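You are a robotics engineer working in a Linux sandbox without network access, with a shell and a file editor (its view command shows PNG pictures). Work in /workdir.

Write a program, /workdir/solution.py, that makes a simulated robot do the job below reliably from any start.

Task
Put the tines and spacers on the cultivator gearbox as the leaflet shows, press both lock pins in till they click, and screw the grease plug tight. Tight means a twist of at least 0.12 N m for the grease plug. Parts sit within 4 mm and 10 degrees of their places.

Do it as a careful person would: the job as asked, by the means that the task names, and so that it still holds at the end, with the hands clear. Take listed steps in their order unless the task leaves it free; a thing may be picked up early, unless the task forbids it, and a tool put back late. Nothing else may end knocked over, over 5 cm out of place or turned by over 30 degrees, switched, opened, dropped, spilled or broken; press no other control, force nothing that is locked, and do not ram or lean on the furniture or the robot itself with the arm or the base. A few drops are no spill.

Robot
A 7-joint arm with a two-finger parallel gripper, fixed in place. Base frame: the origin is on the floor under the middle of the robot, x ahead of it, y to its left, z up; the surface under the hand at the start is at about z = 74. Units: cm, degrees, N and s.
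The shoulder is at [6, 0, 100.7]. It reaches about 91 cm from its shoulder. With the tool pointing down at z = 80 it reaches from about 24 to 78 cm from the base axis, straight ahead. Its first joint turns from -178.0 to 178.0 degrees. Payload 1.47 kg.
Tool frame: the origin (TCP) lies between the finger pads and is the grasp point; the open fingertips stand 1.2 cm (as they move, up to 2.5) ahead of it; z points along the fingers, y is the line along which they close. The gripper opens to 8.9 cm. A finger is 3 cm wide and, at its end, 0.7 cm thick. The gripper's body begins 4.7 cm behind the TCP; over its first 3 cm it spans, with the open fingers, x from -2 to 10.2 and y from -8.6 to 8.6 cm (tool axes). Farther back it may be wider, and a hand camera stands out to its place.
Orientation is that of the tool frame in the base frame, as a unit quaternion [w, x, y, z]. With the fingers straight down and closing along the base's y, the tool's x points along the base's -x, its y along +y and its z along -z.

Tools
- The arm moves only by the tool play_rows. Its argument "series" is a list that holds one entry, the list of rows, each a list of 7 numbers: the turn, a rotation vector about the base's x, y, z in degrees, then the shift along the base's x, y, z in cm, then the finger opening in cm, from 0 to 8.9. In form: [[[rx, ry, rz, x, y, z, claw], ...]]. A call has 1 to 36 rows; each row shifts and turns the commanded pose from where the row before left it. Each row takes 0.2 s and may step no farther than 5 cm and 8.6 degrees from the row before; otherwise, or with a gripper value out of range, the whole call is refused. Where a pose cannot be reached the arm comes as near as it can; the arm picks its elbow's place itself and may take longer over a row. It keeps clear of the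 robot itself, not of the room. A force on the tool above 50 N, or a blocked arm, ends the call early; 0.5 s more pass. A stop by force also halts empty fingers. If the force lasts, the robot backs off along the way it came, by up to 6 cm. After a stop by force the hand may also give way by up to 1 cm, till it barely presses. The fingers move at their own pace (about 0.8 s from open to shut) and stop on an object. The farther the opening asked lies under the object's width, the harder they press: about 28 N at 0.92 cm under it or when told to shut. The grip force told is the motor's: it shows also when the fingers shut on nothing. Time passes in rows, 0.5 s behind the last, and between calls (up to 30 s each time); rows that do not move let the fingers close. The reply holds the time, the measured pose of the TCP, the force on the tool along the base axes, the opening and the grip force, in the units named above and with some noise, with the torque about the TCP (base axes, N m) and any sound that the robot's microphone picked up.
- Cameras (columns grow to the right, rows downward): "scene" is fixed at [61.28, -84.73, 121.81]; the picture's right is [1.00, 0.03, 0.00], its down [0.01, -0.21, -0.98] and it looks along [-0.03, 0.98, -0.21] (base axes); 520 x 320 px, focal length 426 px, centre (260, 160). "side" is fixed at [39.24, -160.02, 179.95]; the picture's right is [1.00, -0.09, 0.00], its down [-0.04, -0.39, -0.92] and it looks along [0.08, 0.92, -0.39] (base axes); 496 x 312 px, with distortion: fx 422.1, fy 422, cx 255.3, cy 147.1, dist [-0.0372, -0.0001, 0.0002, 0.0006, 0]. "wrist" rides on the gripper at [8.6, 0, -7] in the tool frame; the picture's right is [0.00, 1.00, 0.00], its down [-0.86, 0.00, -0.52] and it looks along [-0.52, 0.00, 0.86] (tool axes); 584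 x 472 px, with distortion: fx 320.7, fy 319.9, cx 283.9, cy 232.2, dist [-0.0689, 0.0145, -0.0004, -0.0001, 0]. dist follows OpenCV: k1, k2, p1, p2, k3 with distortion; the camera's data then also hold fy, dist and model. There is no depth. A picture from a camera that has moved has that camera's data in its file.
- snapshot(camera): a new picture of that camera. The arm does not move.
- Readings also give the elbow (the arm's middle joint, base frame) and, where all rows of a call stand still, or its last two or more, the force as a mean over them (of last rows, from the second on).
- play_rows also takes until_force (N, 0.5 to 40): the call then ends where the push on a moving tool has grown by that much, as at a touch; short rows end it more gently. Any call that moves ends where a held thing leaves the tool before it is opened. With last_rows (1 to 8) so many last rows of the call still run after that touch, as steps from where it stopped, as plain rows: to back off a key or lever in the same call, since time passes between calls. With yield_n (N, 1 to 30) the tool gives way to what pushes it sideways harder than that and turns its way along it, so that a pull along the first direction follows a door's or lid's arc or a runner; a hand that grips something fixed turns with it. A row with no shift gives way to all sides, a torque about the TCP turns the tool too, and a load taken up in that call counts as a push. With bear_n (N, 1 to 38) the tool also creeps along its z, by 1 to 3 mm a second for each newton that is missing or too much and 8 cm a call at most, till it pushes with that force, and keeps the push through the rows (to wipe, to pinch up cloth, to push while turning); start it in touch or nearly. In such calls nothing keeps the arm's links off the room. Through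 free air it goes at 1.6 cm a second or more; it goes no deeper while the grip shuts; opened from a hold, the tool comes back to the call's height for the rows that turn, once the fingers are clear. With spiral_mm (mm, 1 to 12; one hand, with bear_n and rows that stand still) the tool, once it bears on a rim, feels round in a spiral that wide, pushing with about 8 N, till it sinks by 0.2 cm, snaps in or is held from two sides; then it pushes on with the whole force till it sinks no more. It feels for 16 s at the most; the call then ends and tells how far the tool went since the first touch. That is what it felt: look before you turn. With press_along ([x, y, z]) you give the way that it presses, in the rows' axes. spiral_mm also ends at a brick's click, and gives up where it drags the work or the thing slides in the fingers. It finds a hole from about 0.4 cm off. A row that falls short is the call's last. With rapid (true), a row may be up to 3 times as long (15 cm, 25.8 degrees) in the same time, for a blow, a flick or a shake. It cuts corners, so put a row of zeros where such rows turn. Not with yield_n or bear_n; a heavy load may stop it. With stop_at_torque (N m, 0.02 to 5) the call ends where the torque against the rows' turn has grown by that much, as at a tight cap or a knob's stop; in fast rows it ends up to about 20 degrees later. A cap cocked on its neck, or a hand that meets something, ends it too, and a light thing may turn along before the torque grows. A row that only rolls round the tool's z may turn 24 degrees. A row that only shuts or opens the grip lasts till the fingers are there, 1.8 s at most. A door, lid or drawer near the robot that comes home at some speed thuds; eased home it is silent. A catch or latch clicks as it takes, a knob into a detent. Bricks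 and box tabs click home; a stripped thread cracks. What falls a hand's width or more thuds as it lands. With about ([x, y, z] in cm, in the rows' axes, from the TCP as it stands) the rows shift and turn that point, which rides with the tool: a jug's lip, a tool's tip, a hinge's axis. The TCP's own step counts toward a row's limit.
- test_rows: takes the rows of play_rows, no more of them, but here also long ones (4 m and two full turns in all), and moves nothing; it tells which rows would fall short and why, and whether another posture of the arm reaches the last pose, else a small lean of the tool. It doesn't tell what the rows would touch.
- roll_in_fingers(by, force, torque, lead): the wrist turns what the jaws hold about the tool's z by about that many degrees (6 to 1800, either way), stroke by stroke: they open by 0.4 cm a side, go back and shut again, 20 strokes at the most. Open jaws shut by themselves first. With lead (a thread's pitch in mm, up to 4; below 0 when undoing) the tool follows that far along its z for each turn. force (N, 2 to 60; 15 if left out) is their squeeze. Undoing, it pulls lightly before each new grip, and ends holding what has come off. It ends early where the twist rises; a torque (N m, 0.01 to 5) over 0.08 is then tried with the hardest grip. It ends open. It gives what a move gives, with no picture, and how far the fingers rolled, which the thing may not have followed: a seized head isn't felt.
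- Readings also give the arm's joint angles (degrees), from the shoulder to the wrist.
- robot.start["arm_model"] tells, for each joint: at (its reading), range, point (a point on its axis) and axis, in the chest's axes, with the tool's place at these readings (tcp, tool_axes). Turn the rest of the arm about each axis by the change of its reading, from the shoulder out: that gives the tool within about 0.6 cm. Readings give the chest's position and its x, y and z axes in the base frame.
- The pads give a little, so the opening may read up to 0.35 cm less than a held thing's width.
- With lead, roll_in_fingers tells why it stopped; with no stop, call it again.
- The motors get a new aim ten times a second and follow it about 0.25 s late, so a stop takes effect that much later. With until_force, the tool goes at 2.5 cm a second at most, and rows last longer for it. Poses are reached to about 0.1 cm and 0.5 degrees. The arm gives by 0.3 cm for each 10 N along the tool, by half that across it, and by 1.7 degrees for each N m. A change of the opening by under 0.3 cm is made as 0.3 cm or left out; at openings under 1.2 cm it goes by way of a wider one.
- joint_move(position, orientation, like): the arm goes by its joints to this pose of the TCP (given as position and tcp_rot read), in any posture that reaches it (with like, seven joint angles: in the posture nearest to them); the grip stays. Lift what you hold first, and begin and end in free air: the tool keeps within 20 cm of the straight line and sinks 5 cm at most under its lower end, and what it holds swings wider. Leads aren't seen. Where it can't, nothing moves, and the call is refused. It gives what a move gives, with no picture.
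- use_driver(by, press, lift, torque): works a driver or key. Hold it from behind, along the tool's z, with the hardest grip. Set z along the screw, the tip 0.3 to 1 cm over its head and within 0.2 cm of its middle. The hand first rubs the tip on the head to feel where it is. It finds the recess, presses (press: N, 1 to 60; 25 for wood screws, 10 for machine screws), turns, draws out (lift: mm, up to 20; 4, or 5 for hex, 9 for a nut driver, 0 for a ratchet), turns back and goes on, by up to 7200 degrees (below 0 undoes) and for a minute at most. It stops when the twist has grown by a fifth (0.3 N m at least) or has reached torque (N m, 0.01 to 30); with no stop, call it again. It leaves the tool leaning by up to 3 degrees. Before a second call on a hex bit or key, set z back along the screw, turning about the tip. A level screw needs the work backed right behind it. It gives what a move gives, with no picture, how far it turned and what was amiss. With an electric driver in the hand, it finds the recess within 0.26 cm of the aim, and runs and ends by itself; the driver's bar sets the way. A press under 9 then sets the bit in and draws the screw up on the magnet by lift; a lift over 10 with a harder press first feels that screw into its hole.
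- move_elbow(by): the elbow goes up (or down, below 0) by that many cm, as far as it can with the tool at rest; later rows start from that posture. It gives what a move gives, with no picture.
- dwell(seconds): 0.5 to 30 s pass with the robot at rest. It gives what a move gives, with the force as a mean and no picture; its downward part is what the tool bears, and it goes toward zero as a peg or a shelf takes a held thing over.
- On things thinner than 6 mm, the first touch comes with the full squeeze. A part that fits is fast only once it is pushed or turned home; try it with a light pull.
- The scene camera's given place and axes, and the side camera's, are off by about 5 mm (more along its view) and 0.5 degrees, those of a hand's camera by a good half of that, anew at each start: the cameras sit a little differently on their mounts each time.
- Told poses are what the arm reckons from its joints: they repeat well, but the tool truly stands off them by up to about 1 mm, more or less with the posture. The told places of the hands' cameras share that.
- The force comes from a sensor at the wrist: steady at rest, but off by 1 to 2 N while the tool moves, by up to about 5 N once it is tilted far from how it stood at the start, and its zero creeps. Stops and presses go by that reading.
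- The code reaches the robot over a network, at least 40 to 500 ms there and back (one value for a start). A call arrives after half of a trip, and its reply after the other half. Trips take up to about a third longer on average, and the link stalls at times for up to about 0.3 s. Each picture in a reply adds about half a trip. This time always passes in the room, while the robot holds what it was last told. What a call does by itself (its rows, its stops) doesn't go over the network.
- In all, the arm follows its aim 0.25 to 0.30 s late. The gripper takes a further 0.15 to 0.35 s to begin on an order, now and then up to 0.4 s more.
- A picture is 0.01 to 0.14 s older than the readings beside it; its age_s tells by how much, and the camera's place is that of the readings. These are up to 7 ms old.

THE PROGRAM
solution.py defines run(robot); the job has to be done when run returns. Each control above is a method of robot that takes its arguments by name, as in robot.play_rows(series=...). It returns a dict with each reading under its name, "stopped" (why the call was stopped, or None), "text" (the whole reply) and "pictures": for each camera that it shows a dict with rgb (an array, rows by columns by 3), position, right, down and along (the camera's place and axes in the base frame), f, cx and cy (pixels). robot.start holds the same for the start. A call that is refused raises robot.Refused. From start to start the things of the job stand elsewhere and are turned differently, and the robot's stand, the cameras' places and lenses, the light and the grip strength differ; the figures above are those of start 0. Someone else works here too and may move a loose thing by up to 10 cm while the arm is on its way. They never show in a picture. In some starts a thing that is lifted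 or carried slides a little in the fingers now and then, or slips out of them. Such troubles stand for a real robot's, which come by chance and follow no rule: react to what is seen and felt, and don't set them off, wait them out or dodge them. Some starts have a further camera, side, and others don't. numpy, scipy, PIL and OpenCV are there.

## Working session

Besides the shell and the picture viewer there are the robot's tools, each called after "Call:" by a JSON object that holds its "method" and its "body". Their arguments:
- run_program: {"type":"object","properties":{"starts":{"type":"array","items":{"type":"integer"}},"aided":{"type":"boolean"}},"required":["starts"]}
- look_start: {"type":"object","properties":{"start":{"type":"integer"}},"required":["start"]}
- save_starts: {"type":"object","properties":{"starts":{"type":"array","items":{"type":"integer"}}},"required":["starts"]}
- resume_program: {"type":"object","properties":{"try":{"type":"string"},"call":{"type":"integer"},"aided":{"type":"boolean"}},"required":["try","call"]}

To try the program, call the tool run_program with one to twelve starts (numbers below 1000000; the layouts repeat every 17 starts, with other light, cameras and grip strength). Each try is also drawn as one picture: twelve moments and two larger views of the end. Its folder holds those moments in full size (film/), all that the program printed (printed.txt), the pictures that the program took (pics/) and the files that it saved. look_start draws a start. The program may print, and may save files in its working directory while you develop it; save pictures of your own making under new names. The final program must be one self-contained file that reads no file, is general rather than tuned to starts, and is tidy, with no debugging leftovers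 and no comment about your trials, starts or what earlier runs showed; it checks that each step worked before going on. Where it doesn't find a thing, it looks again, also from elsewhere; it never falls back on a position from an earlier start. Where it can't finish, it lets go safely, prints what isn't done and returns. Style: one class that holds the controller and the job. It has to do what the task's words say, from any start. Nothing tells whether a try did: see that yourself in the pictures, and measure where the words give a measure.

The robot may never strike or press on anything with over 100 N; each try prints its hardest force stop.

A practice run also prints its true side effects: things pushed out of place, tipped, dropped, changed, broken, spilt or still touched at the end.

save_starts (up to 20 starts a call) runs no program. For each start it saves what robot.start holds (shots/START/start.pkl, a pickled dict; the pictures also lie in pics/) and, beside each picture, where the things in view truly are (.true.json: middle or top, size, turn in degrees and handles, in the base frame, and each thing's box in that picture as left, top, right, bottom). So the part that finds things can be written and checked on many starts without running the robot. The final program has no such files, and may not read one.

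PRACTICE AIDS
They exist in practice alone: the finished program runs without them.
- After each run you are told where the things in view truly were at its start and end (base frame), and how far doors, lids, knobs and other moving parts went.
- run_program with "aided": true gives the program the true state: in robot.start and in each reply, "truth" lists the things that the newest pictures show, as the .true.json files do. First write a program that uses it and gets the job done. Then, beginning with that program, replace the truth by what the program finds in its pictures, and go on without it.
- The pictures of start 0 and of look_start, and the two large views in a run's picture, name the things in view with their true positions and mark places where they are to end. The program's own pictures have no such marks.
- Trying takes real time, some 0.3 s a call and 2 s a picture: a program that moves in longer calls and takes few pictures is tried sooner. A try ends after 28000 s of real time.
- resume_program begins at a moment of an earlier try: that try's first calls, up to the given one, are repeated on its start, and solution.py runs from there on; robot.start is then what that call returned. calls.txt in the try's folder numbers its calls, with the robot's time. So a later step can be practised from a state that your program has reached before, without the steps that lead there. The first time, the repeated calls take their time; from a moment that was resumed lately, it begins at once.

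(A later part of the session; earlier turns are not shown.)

```bash
cd /workdir && sed -n 1230,1683p solution.py | cut -c1-150 | head -c 29500
```

```text
    def plan_fitting(self, part, obstacles):
        takes = self.takes(part, part.pose, [hold for hold in self.holds[part.kind] if hold.fitting], obstacles)
        if part.kind in PEGS:
            proud = 1.4 if part.kind == "lock pin" else 0.0
            return self.plan(part, takes, [(0, (part.seat + proud * Z, frame_along(-Z)))], obstacles)
        turns = [np.eye(3), turn(Z, 180)] if part.kind == "tine" else [frame_along(part.way)]
        return self.plan(part, takes, [(0, (part.seat, R)) for R in turns], obstacles, part.mouth - part.way - part.seat)

    def plan_aside(self, part):
        """A plan that brings a part to a better place than the one it has."""
        obstacles = self.obstacles(part)
        takes = self.takes(part, part.pose, self.holds[part.kind], obstacles)
        if not takes and part.kind != "tine":
            holds = [hold for hold in self.holds[part.kind] if hold.width == self.holds[part.kind][0].width]
            for swings in ((swing, -swing) for swing in (2, 15, 30, 40, 47, 53)):
                takes = takes or [take for swing in swings for take in self.takes(part, part.pose, holds, obstacles, swing)]
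        places = self.rest_places(part) if takes else []
        here = min([cost for cost, place in places if steps_between(place, part.pose, 1.5, 22) == 1] + [np.inf])
        return self.plan(part, takes[:25], [(cost, place) for cost, place in places if cost < here], obstacles)

    @staticmethod
    def free_shifts(placed, tree, longest):
        """The level shifts that are free for a part with these points, those that end in most room first."""
        gap, heights, found = min(0.3, tree.query(placed)[0].min() - 0.05), np.arange(16.0), []
        for way in turn(Z, np.arange(0, 360, 15)[:, None]) @ X:
            options = []
            for far in np.arange(0.5, longest + 0.1, 0.5):
                moved = placed + far * way
                if (tree.query(moved)[0].min() < gap or floor_height(moved).max() > placed[:, 2].min() + 0.4
                        or moved[:, 1].min() < min(-16, placed[:, 1].min())):
                    break
                room = (tree.query(moved.mean(0) + np.outer(heights, Z))[0] / (3 + 0.4 * heights)).min()
                options += [(0.02 * far - min(room, 1), far * way)] * int(far >= 1.5)
            found += sorted(options, key=lambda option: option[0])[:1]
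        return [shift for _, shift in sorted(found, key=lambda option: option[0])]

    def plan_drag(self, part):
        """The pose that has the shut fingertips on top of a part, their stroke, and the part's shift into the open; or None.

        A round part on its side rolls, by half the stroke."""
        (middle, turned), obstacles = part.pose, self.obstacles(part)
        placed, rolls = middle + self.points[part.kind] @ turned.T, abs(turned[2, 0]) < 0.5
        top = placed[placed[:, 2] > placed[:, 2].max() - 0.1].mean(0)
        tips = grid((-1.5, 1.5), (-0.7, 0.7), (fingertip(0),) * 2, step=0.3)
        leans = [np.eye(3)] + [turn(turn(Z, side) @ X, lean) for lean in (15, 30, 45) for side in range(0, 360, 45)]
        shifts = [shift for shift in self.free_shifts(placed, cKDTree(obstacles), 2.5 if rolls else 8)
                  if not rolls or abs(unit(shift) @ turned[:, 0]) < 0.2]
        shifts.sort(key=lambda shift: not self.takes(part, (middle + shift, turned), self.holds[part.kind], obstacles))
        for shift in shifts:
            starts, stroke = [], shift * (1 + rolls)
            for R in (lean @ hand(heading) for lean in leans for heading in range(0, 360, 15)):
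                lowest = (tips @ R.T)[tips @ R[2] < (tips @ R[2]).min() + 0.05]
                length = np.ptp(lowest @ unit(shift)) * rolls
                position = top - lowest.mean(0) - 0.25 * length * unit(shift)
                starts.append((angle(-R[:, 2], Z) / 30 - min(length, 2.9), (position, R)))
            for _, (position, R) in sorted(starts, key=lambda start: start[0]):
                poses = [(position + t * stroke - back * R[:, 2], R) for t in (0, 1, 0.25, 0.5, 0.75) for back in (0, 2, 4)]
                if (all(steps_between(missed, poses[0], 0.7, 12) > 1 for missed in part.missed)
                        and all(min(self.headroom(pose, 0), self.clearance(pose, 0, obstacles)) > 0.25 for pose in poses)
                        and max(self.strain(pose) for pose in poses[:6]) < 2):
                    return poses[0], stroke, shift
        return None

    def obstacles_in_turn(self, part):
        """What will be in the way of a part when its turn has come."""
        stack = [other for other in self.parts if part.kind in PEGS and other.kind not in PEGS]
        return np.vstack([self.obstacles(part, *stack)] + [other.seat + self.points[other.kind] for other in stack])

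    @staticmethod
    def free_spots(tree):
        """The spots on the board's front that are farthest from the obstacles in a tree."""
        spots = []
        for spot in sorted(grid((-15, 15), (-15, -13), (1, 1), step=1), key=lambda spot: -tree.query(spot)[0]):
            if len(spots) < 4 and all(np.linalg.norm(spot - other) > 3 for other in spots):
                spots.append(spot)
        return spots

    def rest_places(self, part):
        """Free places to lay a part down, with the cost of going on from there: (cost, pose)."""
        points, obstacles, holds = self.points[part.kind], self.obstacles_in_turn(part), self.holds[part.kind]
        tree, places = cKDTree(np.vstack([self.obstacles(part), obstacles])), []
        if part.kind == "tine":
            spots = [np.array([x, y, 1.0]) for x in (20, -20) for y in (-8, -6)]
            turns = [turn(Z, heading) @ frame_along(face * Z) for heading in range(0, 60, 15) for face in (1, -1)]
            holds, extra = [hold for hold in holds if hold.width > 1 and abs(hold.R[2, 0]) < 0.8], 8
        else:
            spots = self.free_spots(tree)
            turns = [turn(Z, heading) for heading in (range(0, 360, 30) if part.kind in PEGS else (50, 70, 90, 110, 130))]
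            turns += [frame_along(-Z)] * (part.kind != "lock pin")
            holds, extra = [hold for hold in holds if hold.fitting][:4 if part.kind == "lock pin" else 10], 0
        for spot, R in ((spot, R) for spot in spots for R in turns):
            pose = set_down(points, (spot - 0.8 * R[:, 0] * (part.kind == "lock pin"), R))
            placed = pose[0] + points @ R.T
            if tree.query(placed)[0].min() > 0.5 and not floor_height(placed).any():
                cost = extra + 2 * (part.kind not in PEGS + ("tine",) and abs(R[2, 0]) > 0.9)
                places += [(cost + take.cost, (pose[0] + 0.03 * Z, R)) for take in self.takes(part, pose, holds, obstacles)[:1]]
        places = sorted(places, key=lambda place: place[0])[:14]
        if part.kind == "tine":
            places += self.upright_places(part)
        elif part.home:
            places.append((0.0, (part.home[0] + 0.1 * Z, part.home[1])))
        return sorted(places, key=lambda place: place[0])

    def upright_places(self, part):
        """A tine in a free holder, or leaning against the front of an empty inner one: (cost, pose).

        The farther its flat is from the top, the more a place costs."""
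        places, others = [], [other.pose[0] for other in self.parts if other.kind == "tine" and other is not part and other.pose]
        for spin, face in ((spin, face) for spin in range(-120, 181, 60) for face in (0, 180)):
            for kind, (x, y, z), _ in STACK:
                spot = np.array([part.side * x, y, z + 0.1])
                if kind == "tine" and all(np.linalg.norm(spot - other) > 6 for other in others):
                    places.append((abs(spin) / 40, (spot, turn(X, spin) @ turn(Z, face))))
            for extra, spot in ((1, np.multiply(LEANING, (part.side, 1, 1))), (3, np.multiply(LEANING, (-part.side, 1, 1)))):
                if all(np.linalg.norm(spot - other) > 6 for other in others):
                    leaning = [set_down(self.points["tine"], (spot, turn(X, -15) @ turn(Z, 90 + face) @ turn(X, spin + rock)))
                               for rock in range(-8, 9)]
                    places.append((extra + abs(spin) / 40, min(leaning, key=lambda pose: pose[0][2])))
        return places
    # ---------------------------------------------------------------- handling

    def tool_for(self, part, place, near):
        """The tool pose, turned as little as may be from near, that has the held part at a place."""
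        if part.kind == "tine":
            R = place[1] @ part.hold.R.T
        else:
            now, wanted = near @ part.hold.R[:, 0], place[1][:, 0]
            if part.kind not in PEGS and now @ wanted < 0:
                wanted = -wanted
            R = turn(unit(np.cross(now, wanted)), angle(now, wanted)) @ near
        return place[0] - R @ part.hold.at, R

    def grip_pose(self, part, take):
        """Note the hold of a take, and give the tool's pose for it as the part was last seen."""
        part.hold = take.hold
        return self.tool_for(part, (part.pose[0], turn(Z, take.swing) @ part.pose[1]), take.pick[1])

    def choose(self, part, obstacles):
        """A plan that fits the part among the obstacles, else one that lays it down in a better way."""
        fitting, tine = self.plan_fitting(part, obstacles), part.kind == "tine"
        aside = None if part.mounted or fitting and fitting.cost < (4 if tine else 4 + 2 * part.moves) else self.plan_aside(part)
        if aside and (tine or not fitting or aside.take.cost < fitting.take.cost):
            return aside, False
        return fitting, True

    def approach(self, part, early):
        """Bring the open hand before a part and see that it is there.

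        Returns the plan, whether that fits the part or only lays it down anew, and the pose to grip it in."""
        for _ in range(6):
            for other in self.parts:
                if other.pose is None:
                    self.search(other)
            if part.kind in PEGS and part.mounted:
                return None, True, None
            plan, fits = self.choose(part, self.obstacles_in_turn(part) if early else self.obstacles(part))
            if plan is None or early and fits:
                return plan, fits, None
            before, take = part.pose, plan.take
            self.travel(backed_off(take.pick, take.hold), take.opening)
            self.locate(part)
            if (all(other.pose for other in self.parts) and np.linalg.norm(part.pose[0] - before[0]) < 0.7
                    and angle(part.pose[1][:, 0], before[1][:, 0]) < 15):
                pose = self.grip_pose(part, take)
                if self.clearance(pose, take.opening, self.obstacles(part)) > 0:
                    return plan, fits, pose
        raise RuntimeError("it is not where it was just seen")

    def grip(self, part, pose, askew):
        """Go the last way to a pose, close the fingers on the part and lift it. Taken askew, it may stay so."""
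        self.free_move((pose[0] - 1.8 * pose[1][:, 2], pose[1]))
        for _ in range(2):
            if not self.move(pose, step=0.5, until_force=5) or np.linalg.norm(self.pose[0] - pose[0]) < 0.2:
                break
        else:
            self.give_up_grip(part, pose, "the fingers met something on the way down")
        opening, width = self.opening, self.set_fingers(part.hold.width - 1.0)
        if askew and part.hold.width + 0.25 < width < opening - 0.3:
            part.hold = new_hold((part.pose[0] - pose[0]) @ pose[1], pose[1].T @ part.pose[1], width)
        if not max(0.12, part.hold.width - 0.35) < width < part.hold.width + 0.25:
            self.set_fingers(opening)
            self.give_up_grip(part, pose, "the fingers closed to %.2f cm, they do not have it" % width)
        self.held, part.examined = part, False
        if askew:
            self.free_move(backed_off(pose, part.hold), step=1.5)
        elif part.kind != "tine" or part.mounted:
            self.free_move((pose[0] + self.lift(part, part.pose), pose[1]), step=1.5)
        else:
            self.free_move(*self.way_out())
            if self.see_held(part, 0) > 1.2:
                raise RuntimeError("it has slid in the fingers")

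    def give_up_grip(self, part, pose, reason):
        self.move(backed_off(self.pose, part.hold), step=2.0)
        part.missed.append(pose)
        self.lose(part)
        raise RuntimeError(reason)

    def carry(self, part, place, near, least=0.4):
        """Bring the held part to a place in free air, by how it is seen to sit in the fingers."""
        self.travel(self.tool_for(part, place, near))
        if abs(self.reply["width"] - part.hold.width) > 0.4:
            raise RuntimeError("it has turned over in the fingers")
        self.see_held(part, least)
        self.settle_at(self.tool_for(part, place, near))

    def let_go(self, play=1.0):
        part = self.held
        part.pose, self.held = self.held_pose(), None
        self.set_fingers(self.reply["width"] + play)
        self.free_move(backed_off(self.pose, part.hold), step=2.0)

    def lay_down(self, part, plan):
        """Lower the held part on to the plan's place; where it meets something early, as at a holder's slot, try beside it."""
        lift = self.lift(part, plan.place)
        self.carry(part, (plan.place[0] + lift, plan.place[1]), plan.put[1])
        for aside in (0, 0.25, -0.25, 0.5, -0.5, 0):
            position, R = self.tool_for(part, (plan.place[0] + aside * X, plan.place[1]), plan.put[1])
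            if aside:
                self.move((position + (self.pose[0][2] - position[2] + 0.5) * Z, R), step=0.5)
            self.move((position, R), step=0.5, until_force=3)
            if self.pose[0][2] < position[2] + 1:
                break
        self.let_go()
        part.moves += 1
        part.pose = part.last = plan.place
        if part.kind == "tine":
            self.examine(part, plan.place)
        else:
            self.locate(part)

    def free_hand(self):
        """Lay down what the fingers still hold."""
        part = self.held
        if part and not part.mounted:
            take = SimpleNamespace(cost=0, hold=part.hold, pick=self.pose)
            plan = self.plan(part, [take], self.rest_places(part), self.obstacles())
            if plan and abs(self.reply["width"] - part.hold.width) < 0.4:
                return self.lay_down(part, plan)
            if part.kind == "tine":
                self.travel((np.array([22.0 * part.side, -8, 18]), hand(90)))
            else:
                self.travel((self.free_spots(cKDTree(self.obstacles()))[0] + 9 * Z, hand(0)))
        self.put_down_here()

    def put_down_here(self):
        """Lower the held part till it touches, unless it is on the gearbox, and let go of it."""
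        part = self.held
        if part is None:
            return
        if not part.mounted:
            self.shift(-self.pose[0][2] * Z, step=0.5, until_force=3)
        try:
            self.let_go(2.5 if self.holds_tine and not part.mounted else 1.0)
        finally:
            self.lose(part)

    def fetch(self, part, early=False):
        """Take a part in a hold that it can be fitted with, laying it down anew first where there is none.

        Early, it only sees to it that there will be such a hold when the part's turn has come."""
        for _ in range(6):
            plan, fits, pose = self.approach(part, early)
            if part.kind in PEGS and part.mounted or plan and early and fits:
                return plan
            if plan:
                self.grip(part, pose, plan.take.swing)
                if fits:
                    return plan
                self.lay_down(part, plan)
            elif not self.clear_round(part) and not self.drag(part):
                break
        if not early:
            raise RuntimeError("the fingers cannot get at it where it lies")
        return None

    def drag(self, part):
        """Draw a part that the fingers cannot get round into the open, under their tips; False if there is no room for that."""
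        plan = None if part.mounted else self.plan_drag(part)
        if plan is None:
            return False
        (position, R), stroke, shift = plan
        part.missed.append((position, R))
        self.travel((position - 4 * R[:, 2], R), 0.0)
        self.settle_at((position + 0.5 * Z, R))
        self.shift(-1.0 * Z, step=0.1, until_force=2.5)
        self.shift(stroke, step=0.2, bear_n=3, press_along=(0, 0, -1))
        part.pose = (part.pose[0] + shift, part.pose[1])
        self.lose(part)
        self.free_move((self.pose[0] + 0.5 * Z, R), (self.pose[0] - 4 * R[:, 2], R), step=0.5)
        return True

    def clear_round(self, part):
        """Move a loose neighbour that keeps the fingers from a part; False if there is none to move."""
        for other in self.parts:
            before, loose = other.pose, other.kind in PEGS and other is not part and not other.mounted
            plan = loose and np.linalg.norm(before[0] - part.pose[0]) < 7 and self.plan_aside(other)
            if plan:
                take = plan.take
                self.travel(backed_off(take.pick, take.hold), take.opening)
                self.locate(other)
                if other.pose and np.linalg.norm(other.pose[0] - before[0]) < 0.7:
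                    self.grip(other, self.grip_pose(other, take), take.swing)
                    self.lay_down(other, plan)
                return True
        return False

    # ---------------------------------------------------------------- the job

    def feel_round(self, part):
        self.rest(30, bear_n=8, spiral_mm=5, press_along=(self.axes @ part.way).tolist())

    def feel_in(self, part, plan, gap, depth, push):
        """From a gap before its mouth, put the held part that deep on the shaft or into its hole."""
        def gone():
            return (self.held_pose()[0] - part.mouth) @ part.way

        for least in (0.4, 0.1, 0.1):
            self.carry(part, (part.mouth - gap * part.way, plan.place[1]), plan.put[1], least)
            for attempt in range(3):
                if attempt == 2:
                    self.feel_round(part)
                if gone() < depth:
                    self.shift(part.way * (depth + 0.7 - gone()), step=0.2, until_force=push)
                if gone() > depth:
                    part.mounted = True
                    return
            self.shift(-part.way * (gap + gone()), step=0.5)
        raise RuntimeError("it does not go in")

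    def slide_on(self, part):
        plan = self.fetch(part)
        if not part.mounted:
            self.feel_in(part, plan, 0.9, 0.9, 6)
        for options in ({"until_force": 8}, {"until_force": 8}, {"until_force": 12, "yield_n": 2}):
            self.shift(part.way * ((part.seat - self.held_pose()[0]) @ part.way + 0.3), step=0.5, **options)
            short = (part.seat - self.held_pose()[0]) @ part.way
            if short < 0.15:
                break
        self.let_go()
        part.pose = (part.seat - max(short, 0) * part.way, plan.place[1])
        if short > 0.3:
            raise RuntimeError("it stopped %.1f cm short of its place" % short)

    def set_in(self, part):
        """Stand a peg in its hole, unless it is there."""
        plan = self.fetch(part)
        if self.held:
            self.feel_in(part, plan, 0.6, 0.25 if part.kind == "lock pin" else 0.2, 4)
            if part.kind == "grease plug" and angle(-self.pose[1][:, 2], Z) > 30:
                self.feel_round(part)
            self.let_go()

    def lock_pin(self, part):
        """Stand a pin in its hole and press it home with the shut fingertips; a stretched arm leans the hand for that."""
        if not part.mounted:
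            self.heard = ""
        self.set_in(part)
        turns = [hand(90 - 90 * part.side, 0, lean) for lean in (0, 8, 16)]
        poses = [(part.seat + (0.7 * part.side, 0, 0.95 + 2.6) - fingertip(0) * R[:, 2], R) for R in turns]
        above = min(poses, key=lambda pose: self.strain(pose) + angle(-pose[1][:, 2], Z) / 12)
        self.travel(above, 0.0)
        for attempt in range(4):
            self.settle_at(above)
            self.shift(-2.9 * Z, step=0.3, until_force=3)
            proud = self.pose[0][2] - above[0][2] + 2.6
            if proud < -0.2:
                self.shift(3 * Z, step=1.5)
                self.lose(part)
                raise RuntimeError("it is not in its hole any more")
            if attempt < 2:
                self.shift(-(proud + 1.4) * Z, step=0.1, until_force=36, yield_n=2)
            else:
                self.rest(20, bear_n=38, yield_n=2, press_along=(0, 0, -1))
            self.shift(3 * Z, step=1.5)
            if "snap" in self.heard or "click" in self.heard:
                part.pose = (part.seat, frame_along(-Z))
                return
        raise RuntimeError("it does not click")

    def screw_plug(self, part):
        """Stand the plug in its hole, see that it is there, and turn it in till the twist has risen."""
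        self.set_in(part)
        height = np.clip(part.pose[0][2], part.seat[2] - 0.5, part.seat[2])
        grip = (np.array([0, 0, height + fingertip(2.5) - 0.5]), hand(90))
        self.travel((grip[0] + 4 * Z, grip[1]), 4.5)
        if not part.examined:
            self.locate(part)
            if part.pose is None or np.hypot(*part.pose[0][:2]) > 0.35:
                self.lose(part)
                raise RuntimeError("it does not stand in its hole")
        self.settle_at(grip)
        for _ in range(4):
            stopped = self.call("roll_in_fingers", by=1440, force=15, torque=0.22, lead=1.5)
            if stopped:
                break
        part.pose = (np.array([0, 0, height + self.pose[0][2] - grip[0][2]]), frame_along(-Z))
        self.set_fingers(4.5)
        self.shift(5 * Z)
        if "rose to the torque" not in (stopped or ""):
            self.lose(part)
            raise RuntimeError("it did not get tight")

    def recover(self):
        """After a mishap, free the hand and see whether the board is where it was; after a knock, see to that first."""
        if self.held and self.knocked and not self.held.mounted:
            self.see_held(self.held, 0.4)
            try:
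                self.free_move(*self.way_out())
            except RuntimeError:
                self.put_down_here()
            self.check_board()
            self.free_hand()
        else:
            self.free_hand()
            self.check_board()

    def persist(self, part, step, *arguments):
        """Try a step till it works."""
        for attempt in range(9):
            try:
                if attempt:
                    self.recover()
                return step(part, *arguments)
            except Exception as trouble:
                print("%s: %s" % (part.name, trouble))
        raise RuntimeError("no success with the " + part.name)

    def leave(self):
        """Set down whatever is still in the fingers, and take the hand up and out of the work."""
        for step in (self.free_hand, self.put_down_here, lambda: self.free_move(*self.way_to(self.raised(self.pose, 30)))):
            try:
                step()
            except Exception as trouble:
                print("On leaving:", trouble)

    def run(self):
        try:
            self.survey()
            pegs = [part for part in self.parts if part.kind in PEGS]
            for part in pegs:
                self.persist(part, self.fetch, True)
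            for part in self.parts:
                self.persist(part, {"lock pin": self.lock_pin, "grease plug": self.screw_plug}.get(part.kind, self.slide_on))
                part.done = True
        except Exception as trouble:
            print("Stopped:", trouble)
        self.leave()
        undone = [part.name for part in self.parts if not part.done]
        print("Not done: " + ", ".join(undone) if undone else "All parts are on, both pins clicked and the plug is tight.")


def run(robot):
    Assembler(robot).run()
```

```bash
cd /workdir && python3 -c "
from PIL import Image, ImageDraw
import glob
S=[93,95,96,90,94,92]
M=Image.new('RGB',(584*3,472*2))
for i,s in enumerate(S):
    f=sorted(glob.glob('runs/040_start%d/pics/*_wrist.png'%s))[-1]
    im=Image.open(f).convert('RGB'); ImageDraw.Draw(im).text((6,6),str(s)+' '+f.split('/')[-1],fill=(255,255,0))
    M.paste(im,((i%3)*584,(i//3)*472))
M.save('v/late040.png')
"; cmp solution.py runs/040_start93/solution.py && echo same; grep -n "#" solution.py | cut -c1-160
```

```text
same
22:# Each kind of part as cylinders (radius, from, to) along its axis; the first one is gripped.
36:# The score from which on a part counts as found.
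40:# Sections of a tine's arm (radius, half width, sideways bend), and each arm's turn; the flat of its bore faces z.
44:# The leaflet's steps for each side: kind, its middle in the kit, its |x| on the shaft.
53:# The middle of a tine that leans against the front of the inner holder.
55:# Holes that mark the board's place: middle and half sizes.
58:# What stands fixed: boxes (middle, half sizes) and rods (from, to, radius).
68:# Places of the tool and the angles of hand() from which the kit is surveyed, and further ones for a search.
73:# How far a pose is in doubt along and about three axes: lying on a level, anyhow, and between the fingers.
411:    # ---------------------------------------------------------------- the arm
524:    # ---------------------------------------------------------------- room to move
646:    # ---------------------------------------------------------------- pictures
685:    # ---------------------------------------------------------------- finding the board
832:    # ---------------------------------------------------------------- seeing parts
1167:    # ---------------------------------------------------------------- choosing a hold
1349:    # ---------------------------------------------------------------- handling
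1537:    # ---------------------------------------------------------------- the job
```

View /workdir/v/late040.png

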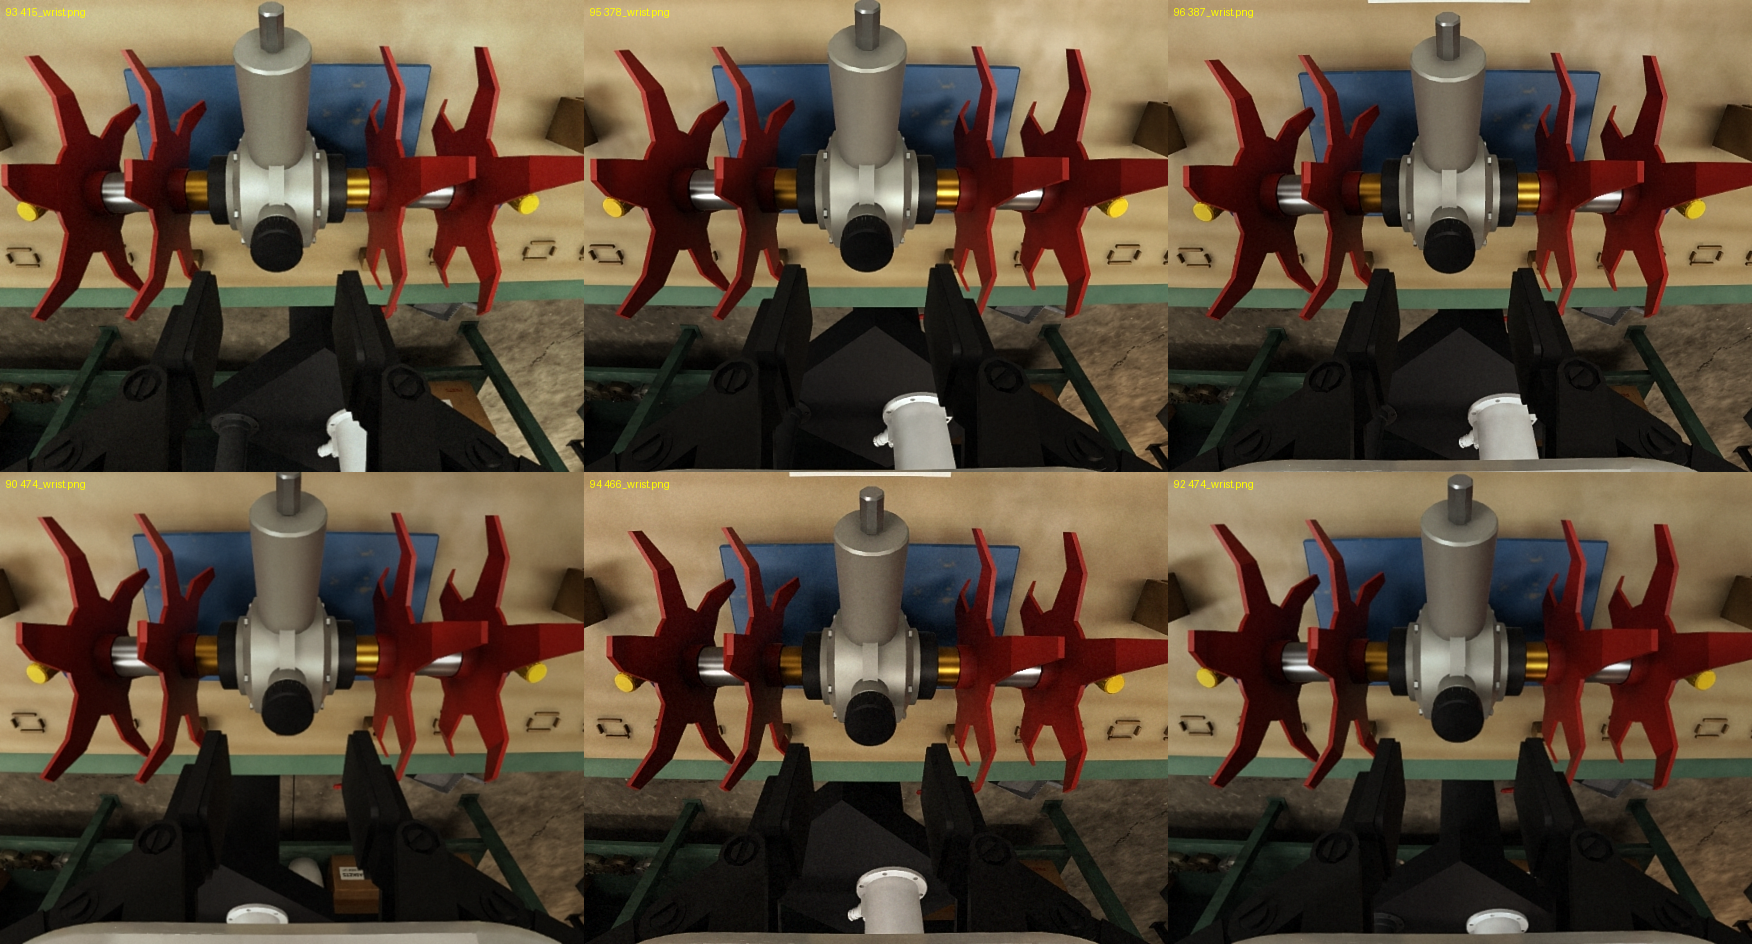

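View /workdir/runs/040_start90/film.png

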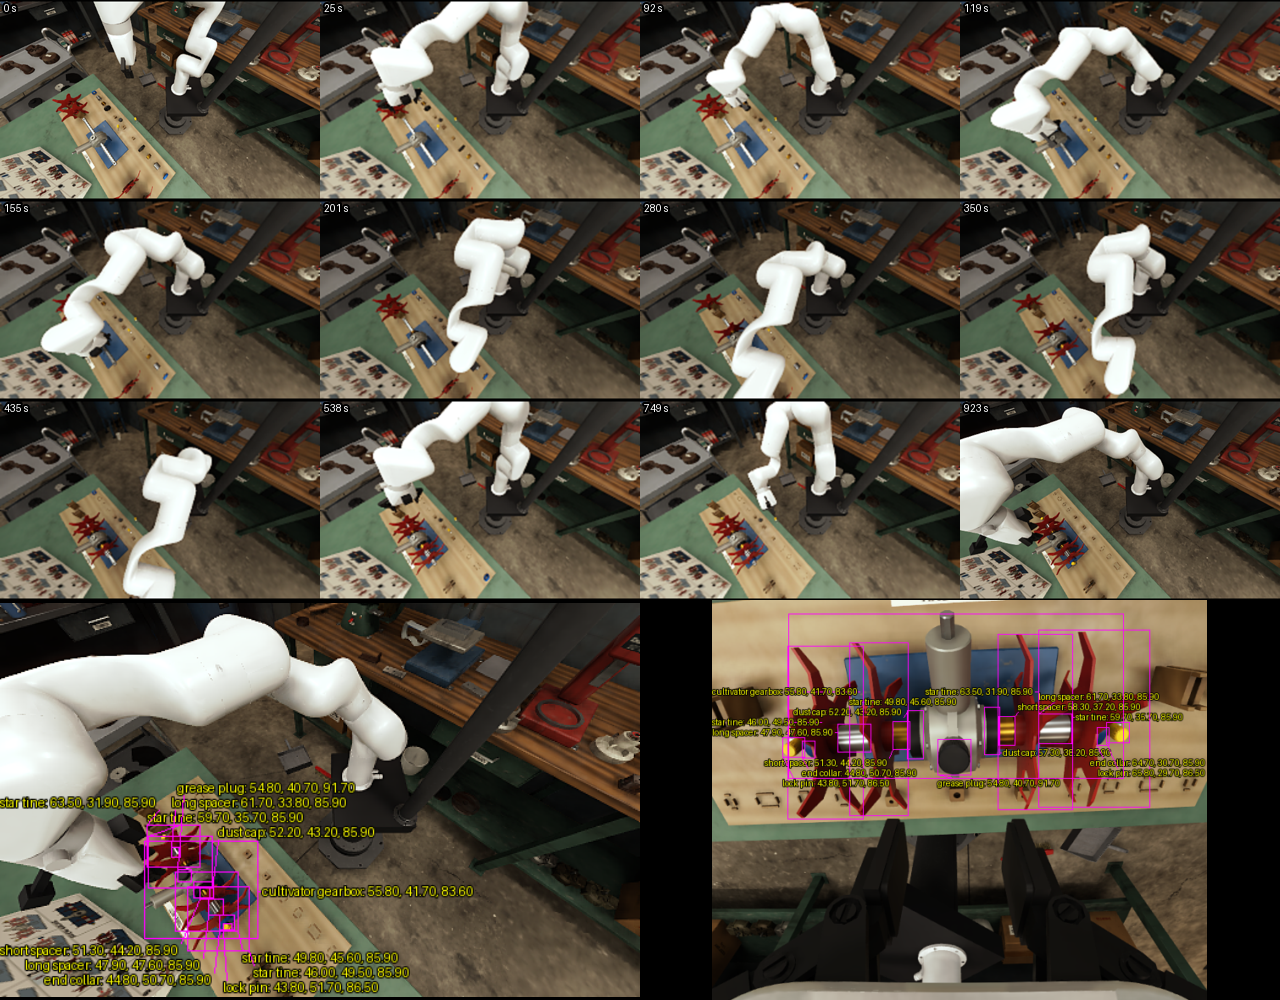

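```bash
cd /workdir && python3 -c "
from PIL import Image, ImageDraw
import glob
S=[93,95,96]
N=6
w,h=292,236
M=Image.new('RGB',(w*N,h*3))
for r,s in enumerate(S):
    fs=sorted(glob.glob('runs/040_start%d/pics/*_wrist.png'%s))[-N-2:-2]
    for i,f in enumerate(fs):
        im=Image.open(f).convert('RGB').resize((w,h),Image.LANCZOS).point(lambda v:min(255,int(255*(v/255)**0.7)))
        ImageDraw.Draw(im).text((4,4),str(s)+' '+f.split('/')[-1],fill=(255,255,0))
        M.paste(im,(i*w,r*h))
M.save('v/collars040.png')
"
```

```text
(no output)
```

View /workdir/v/collars040.png

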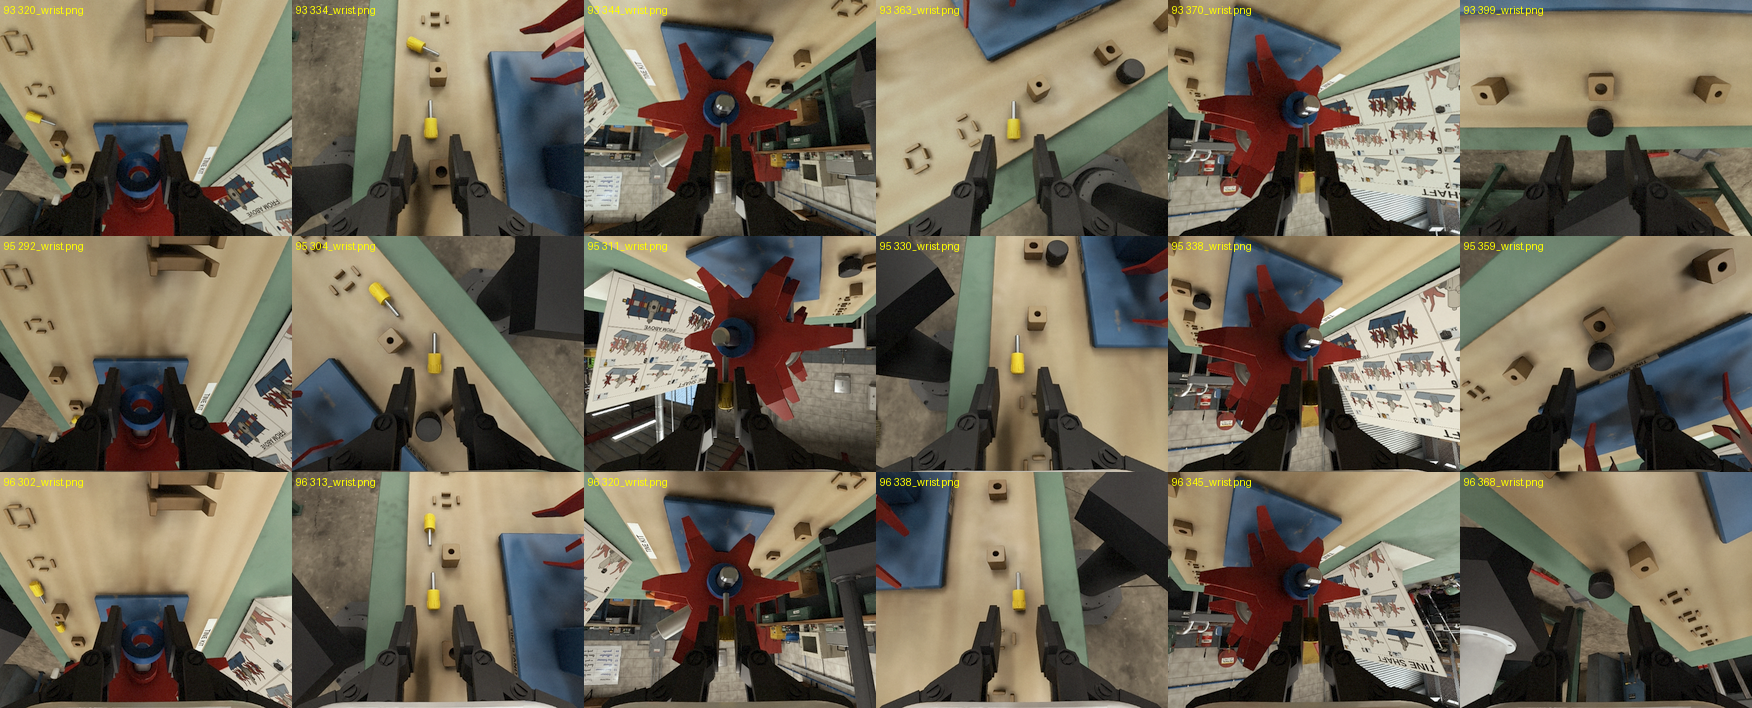

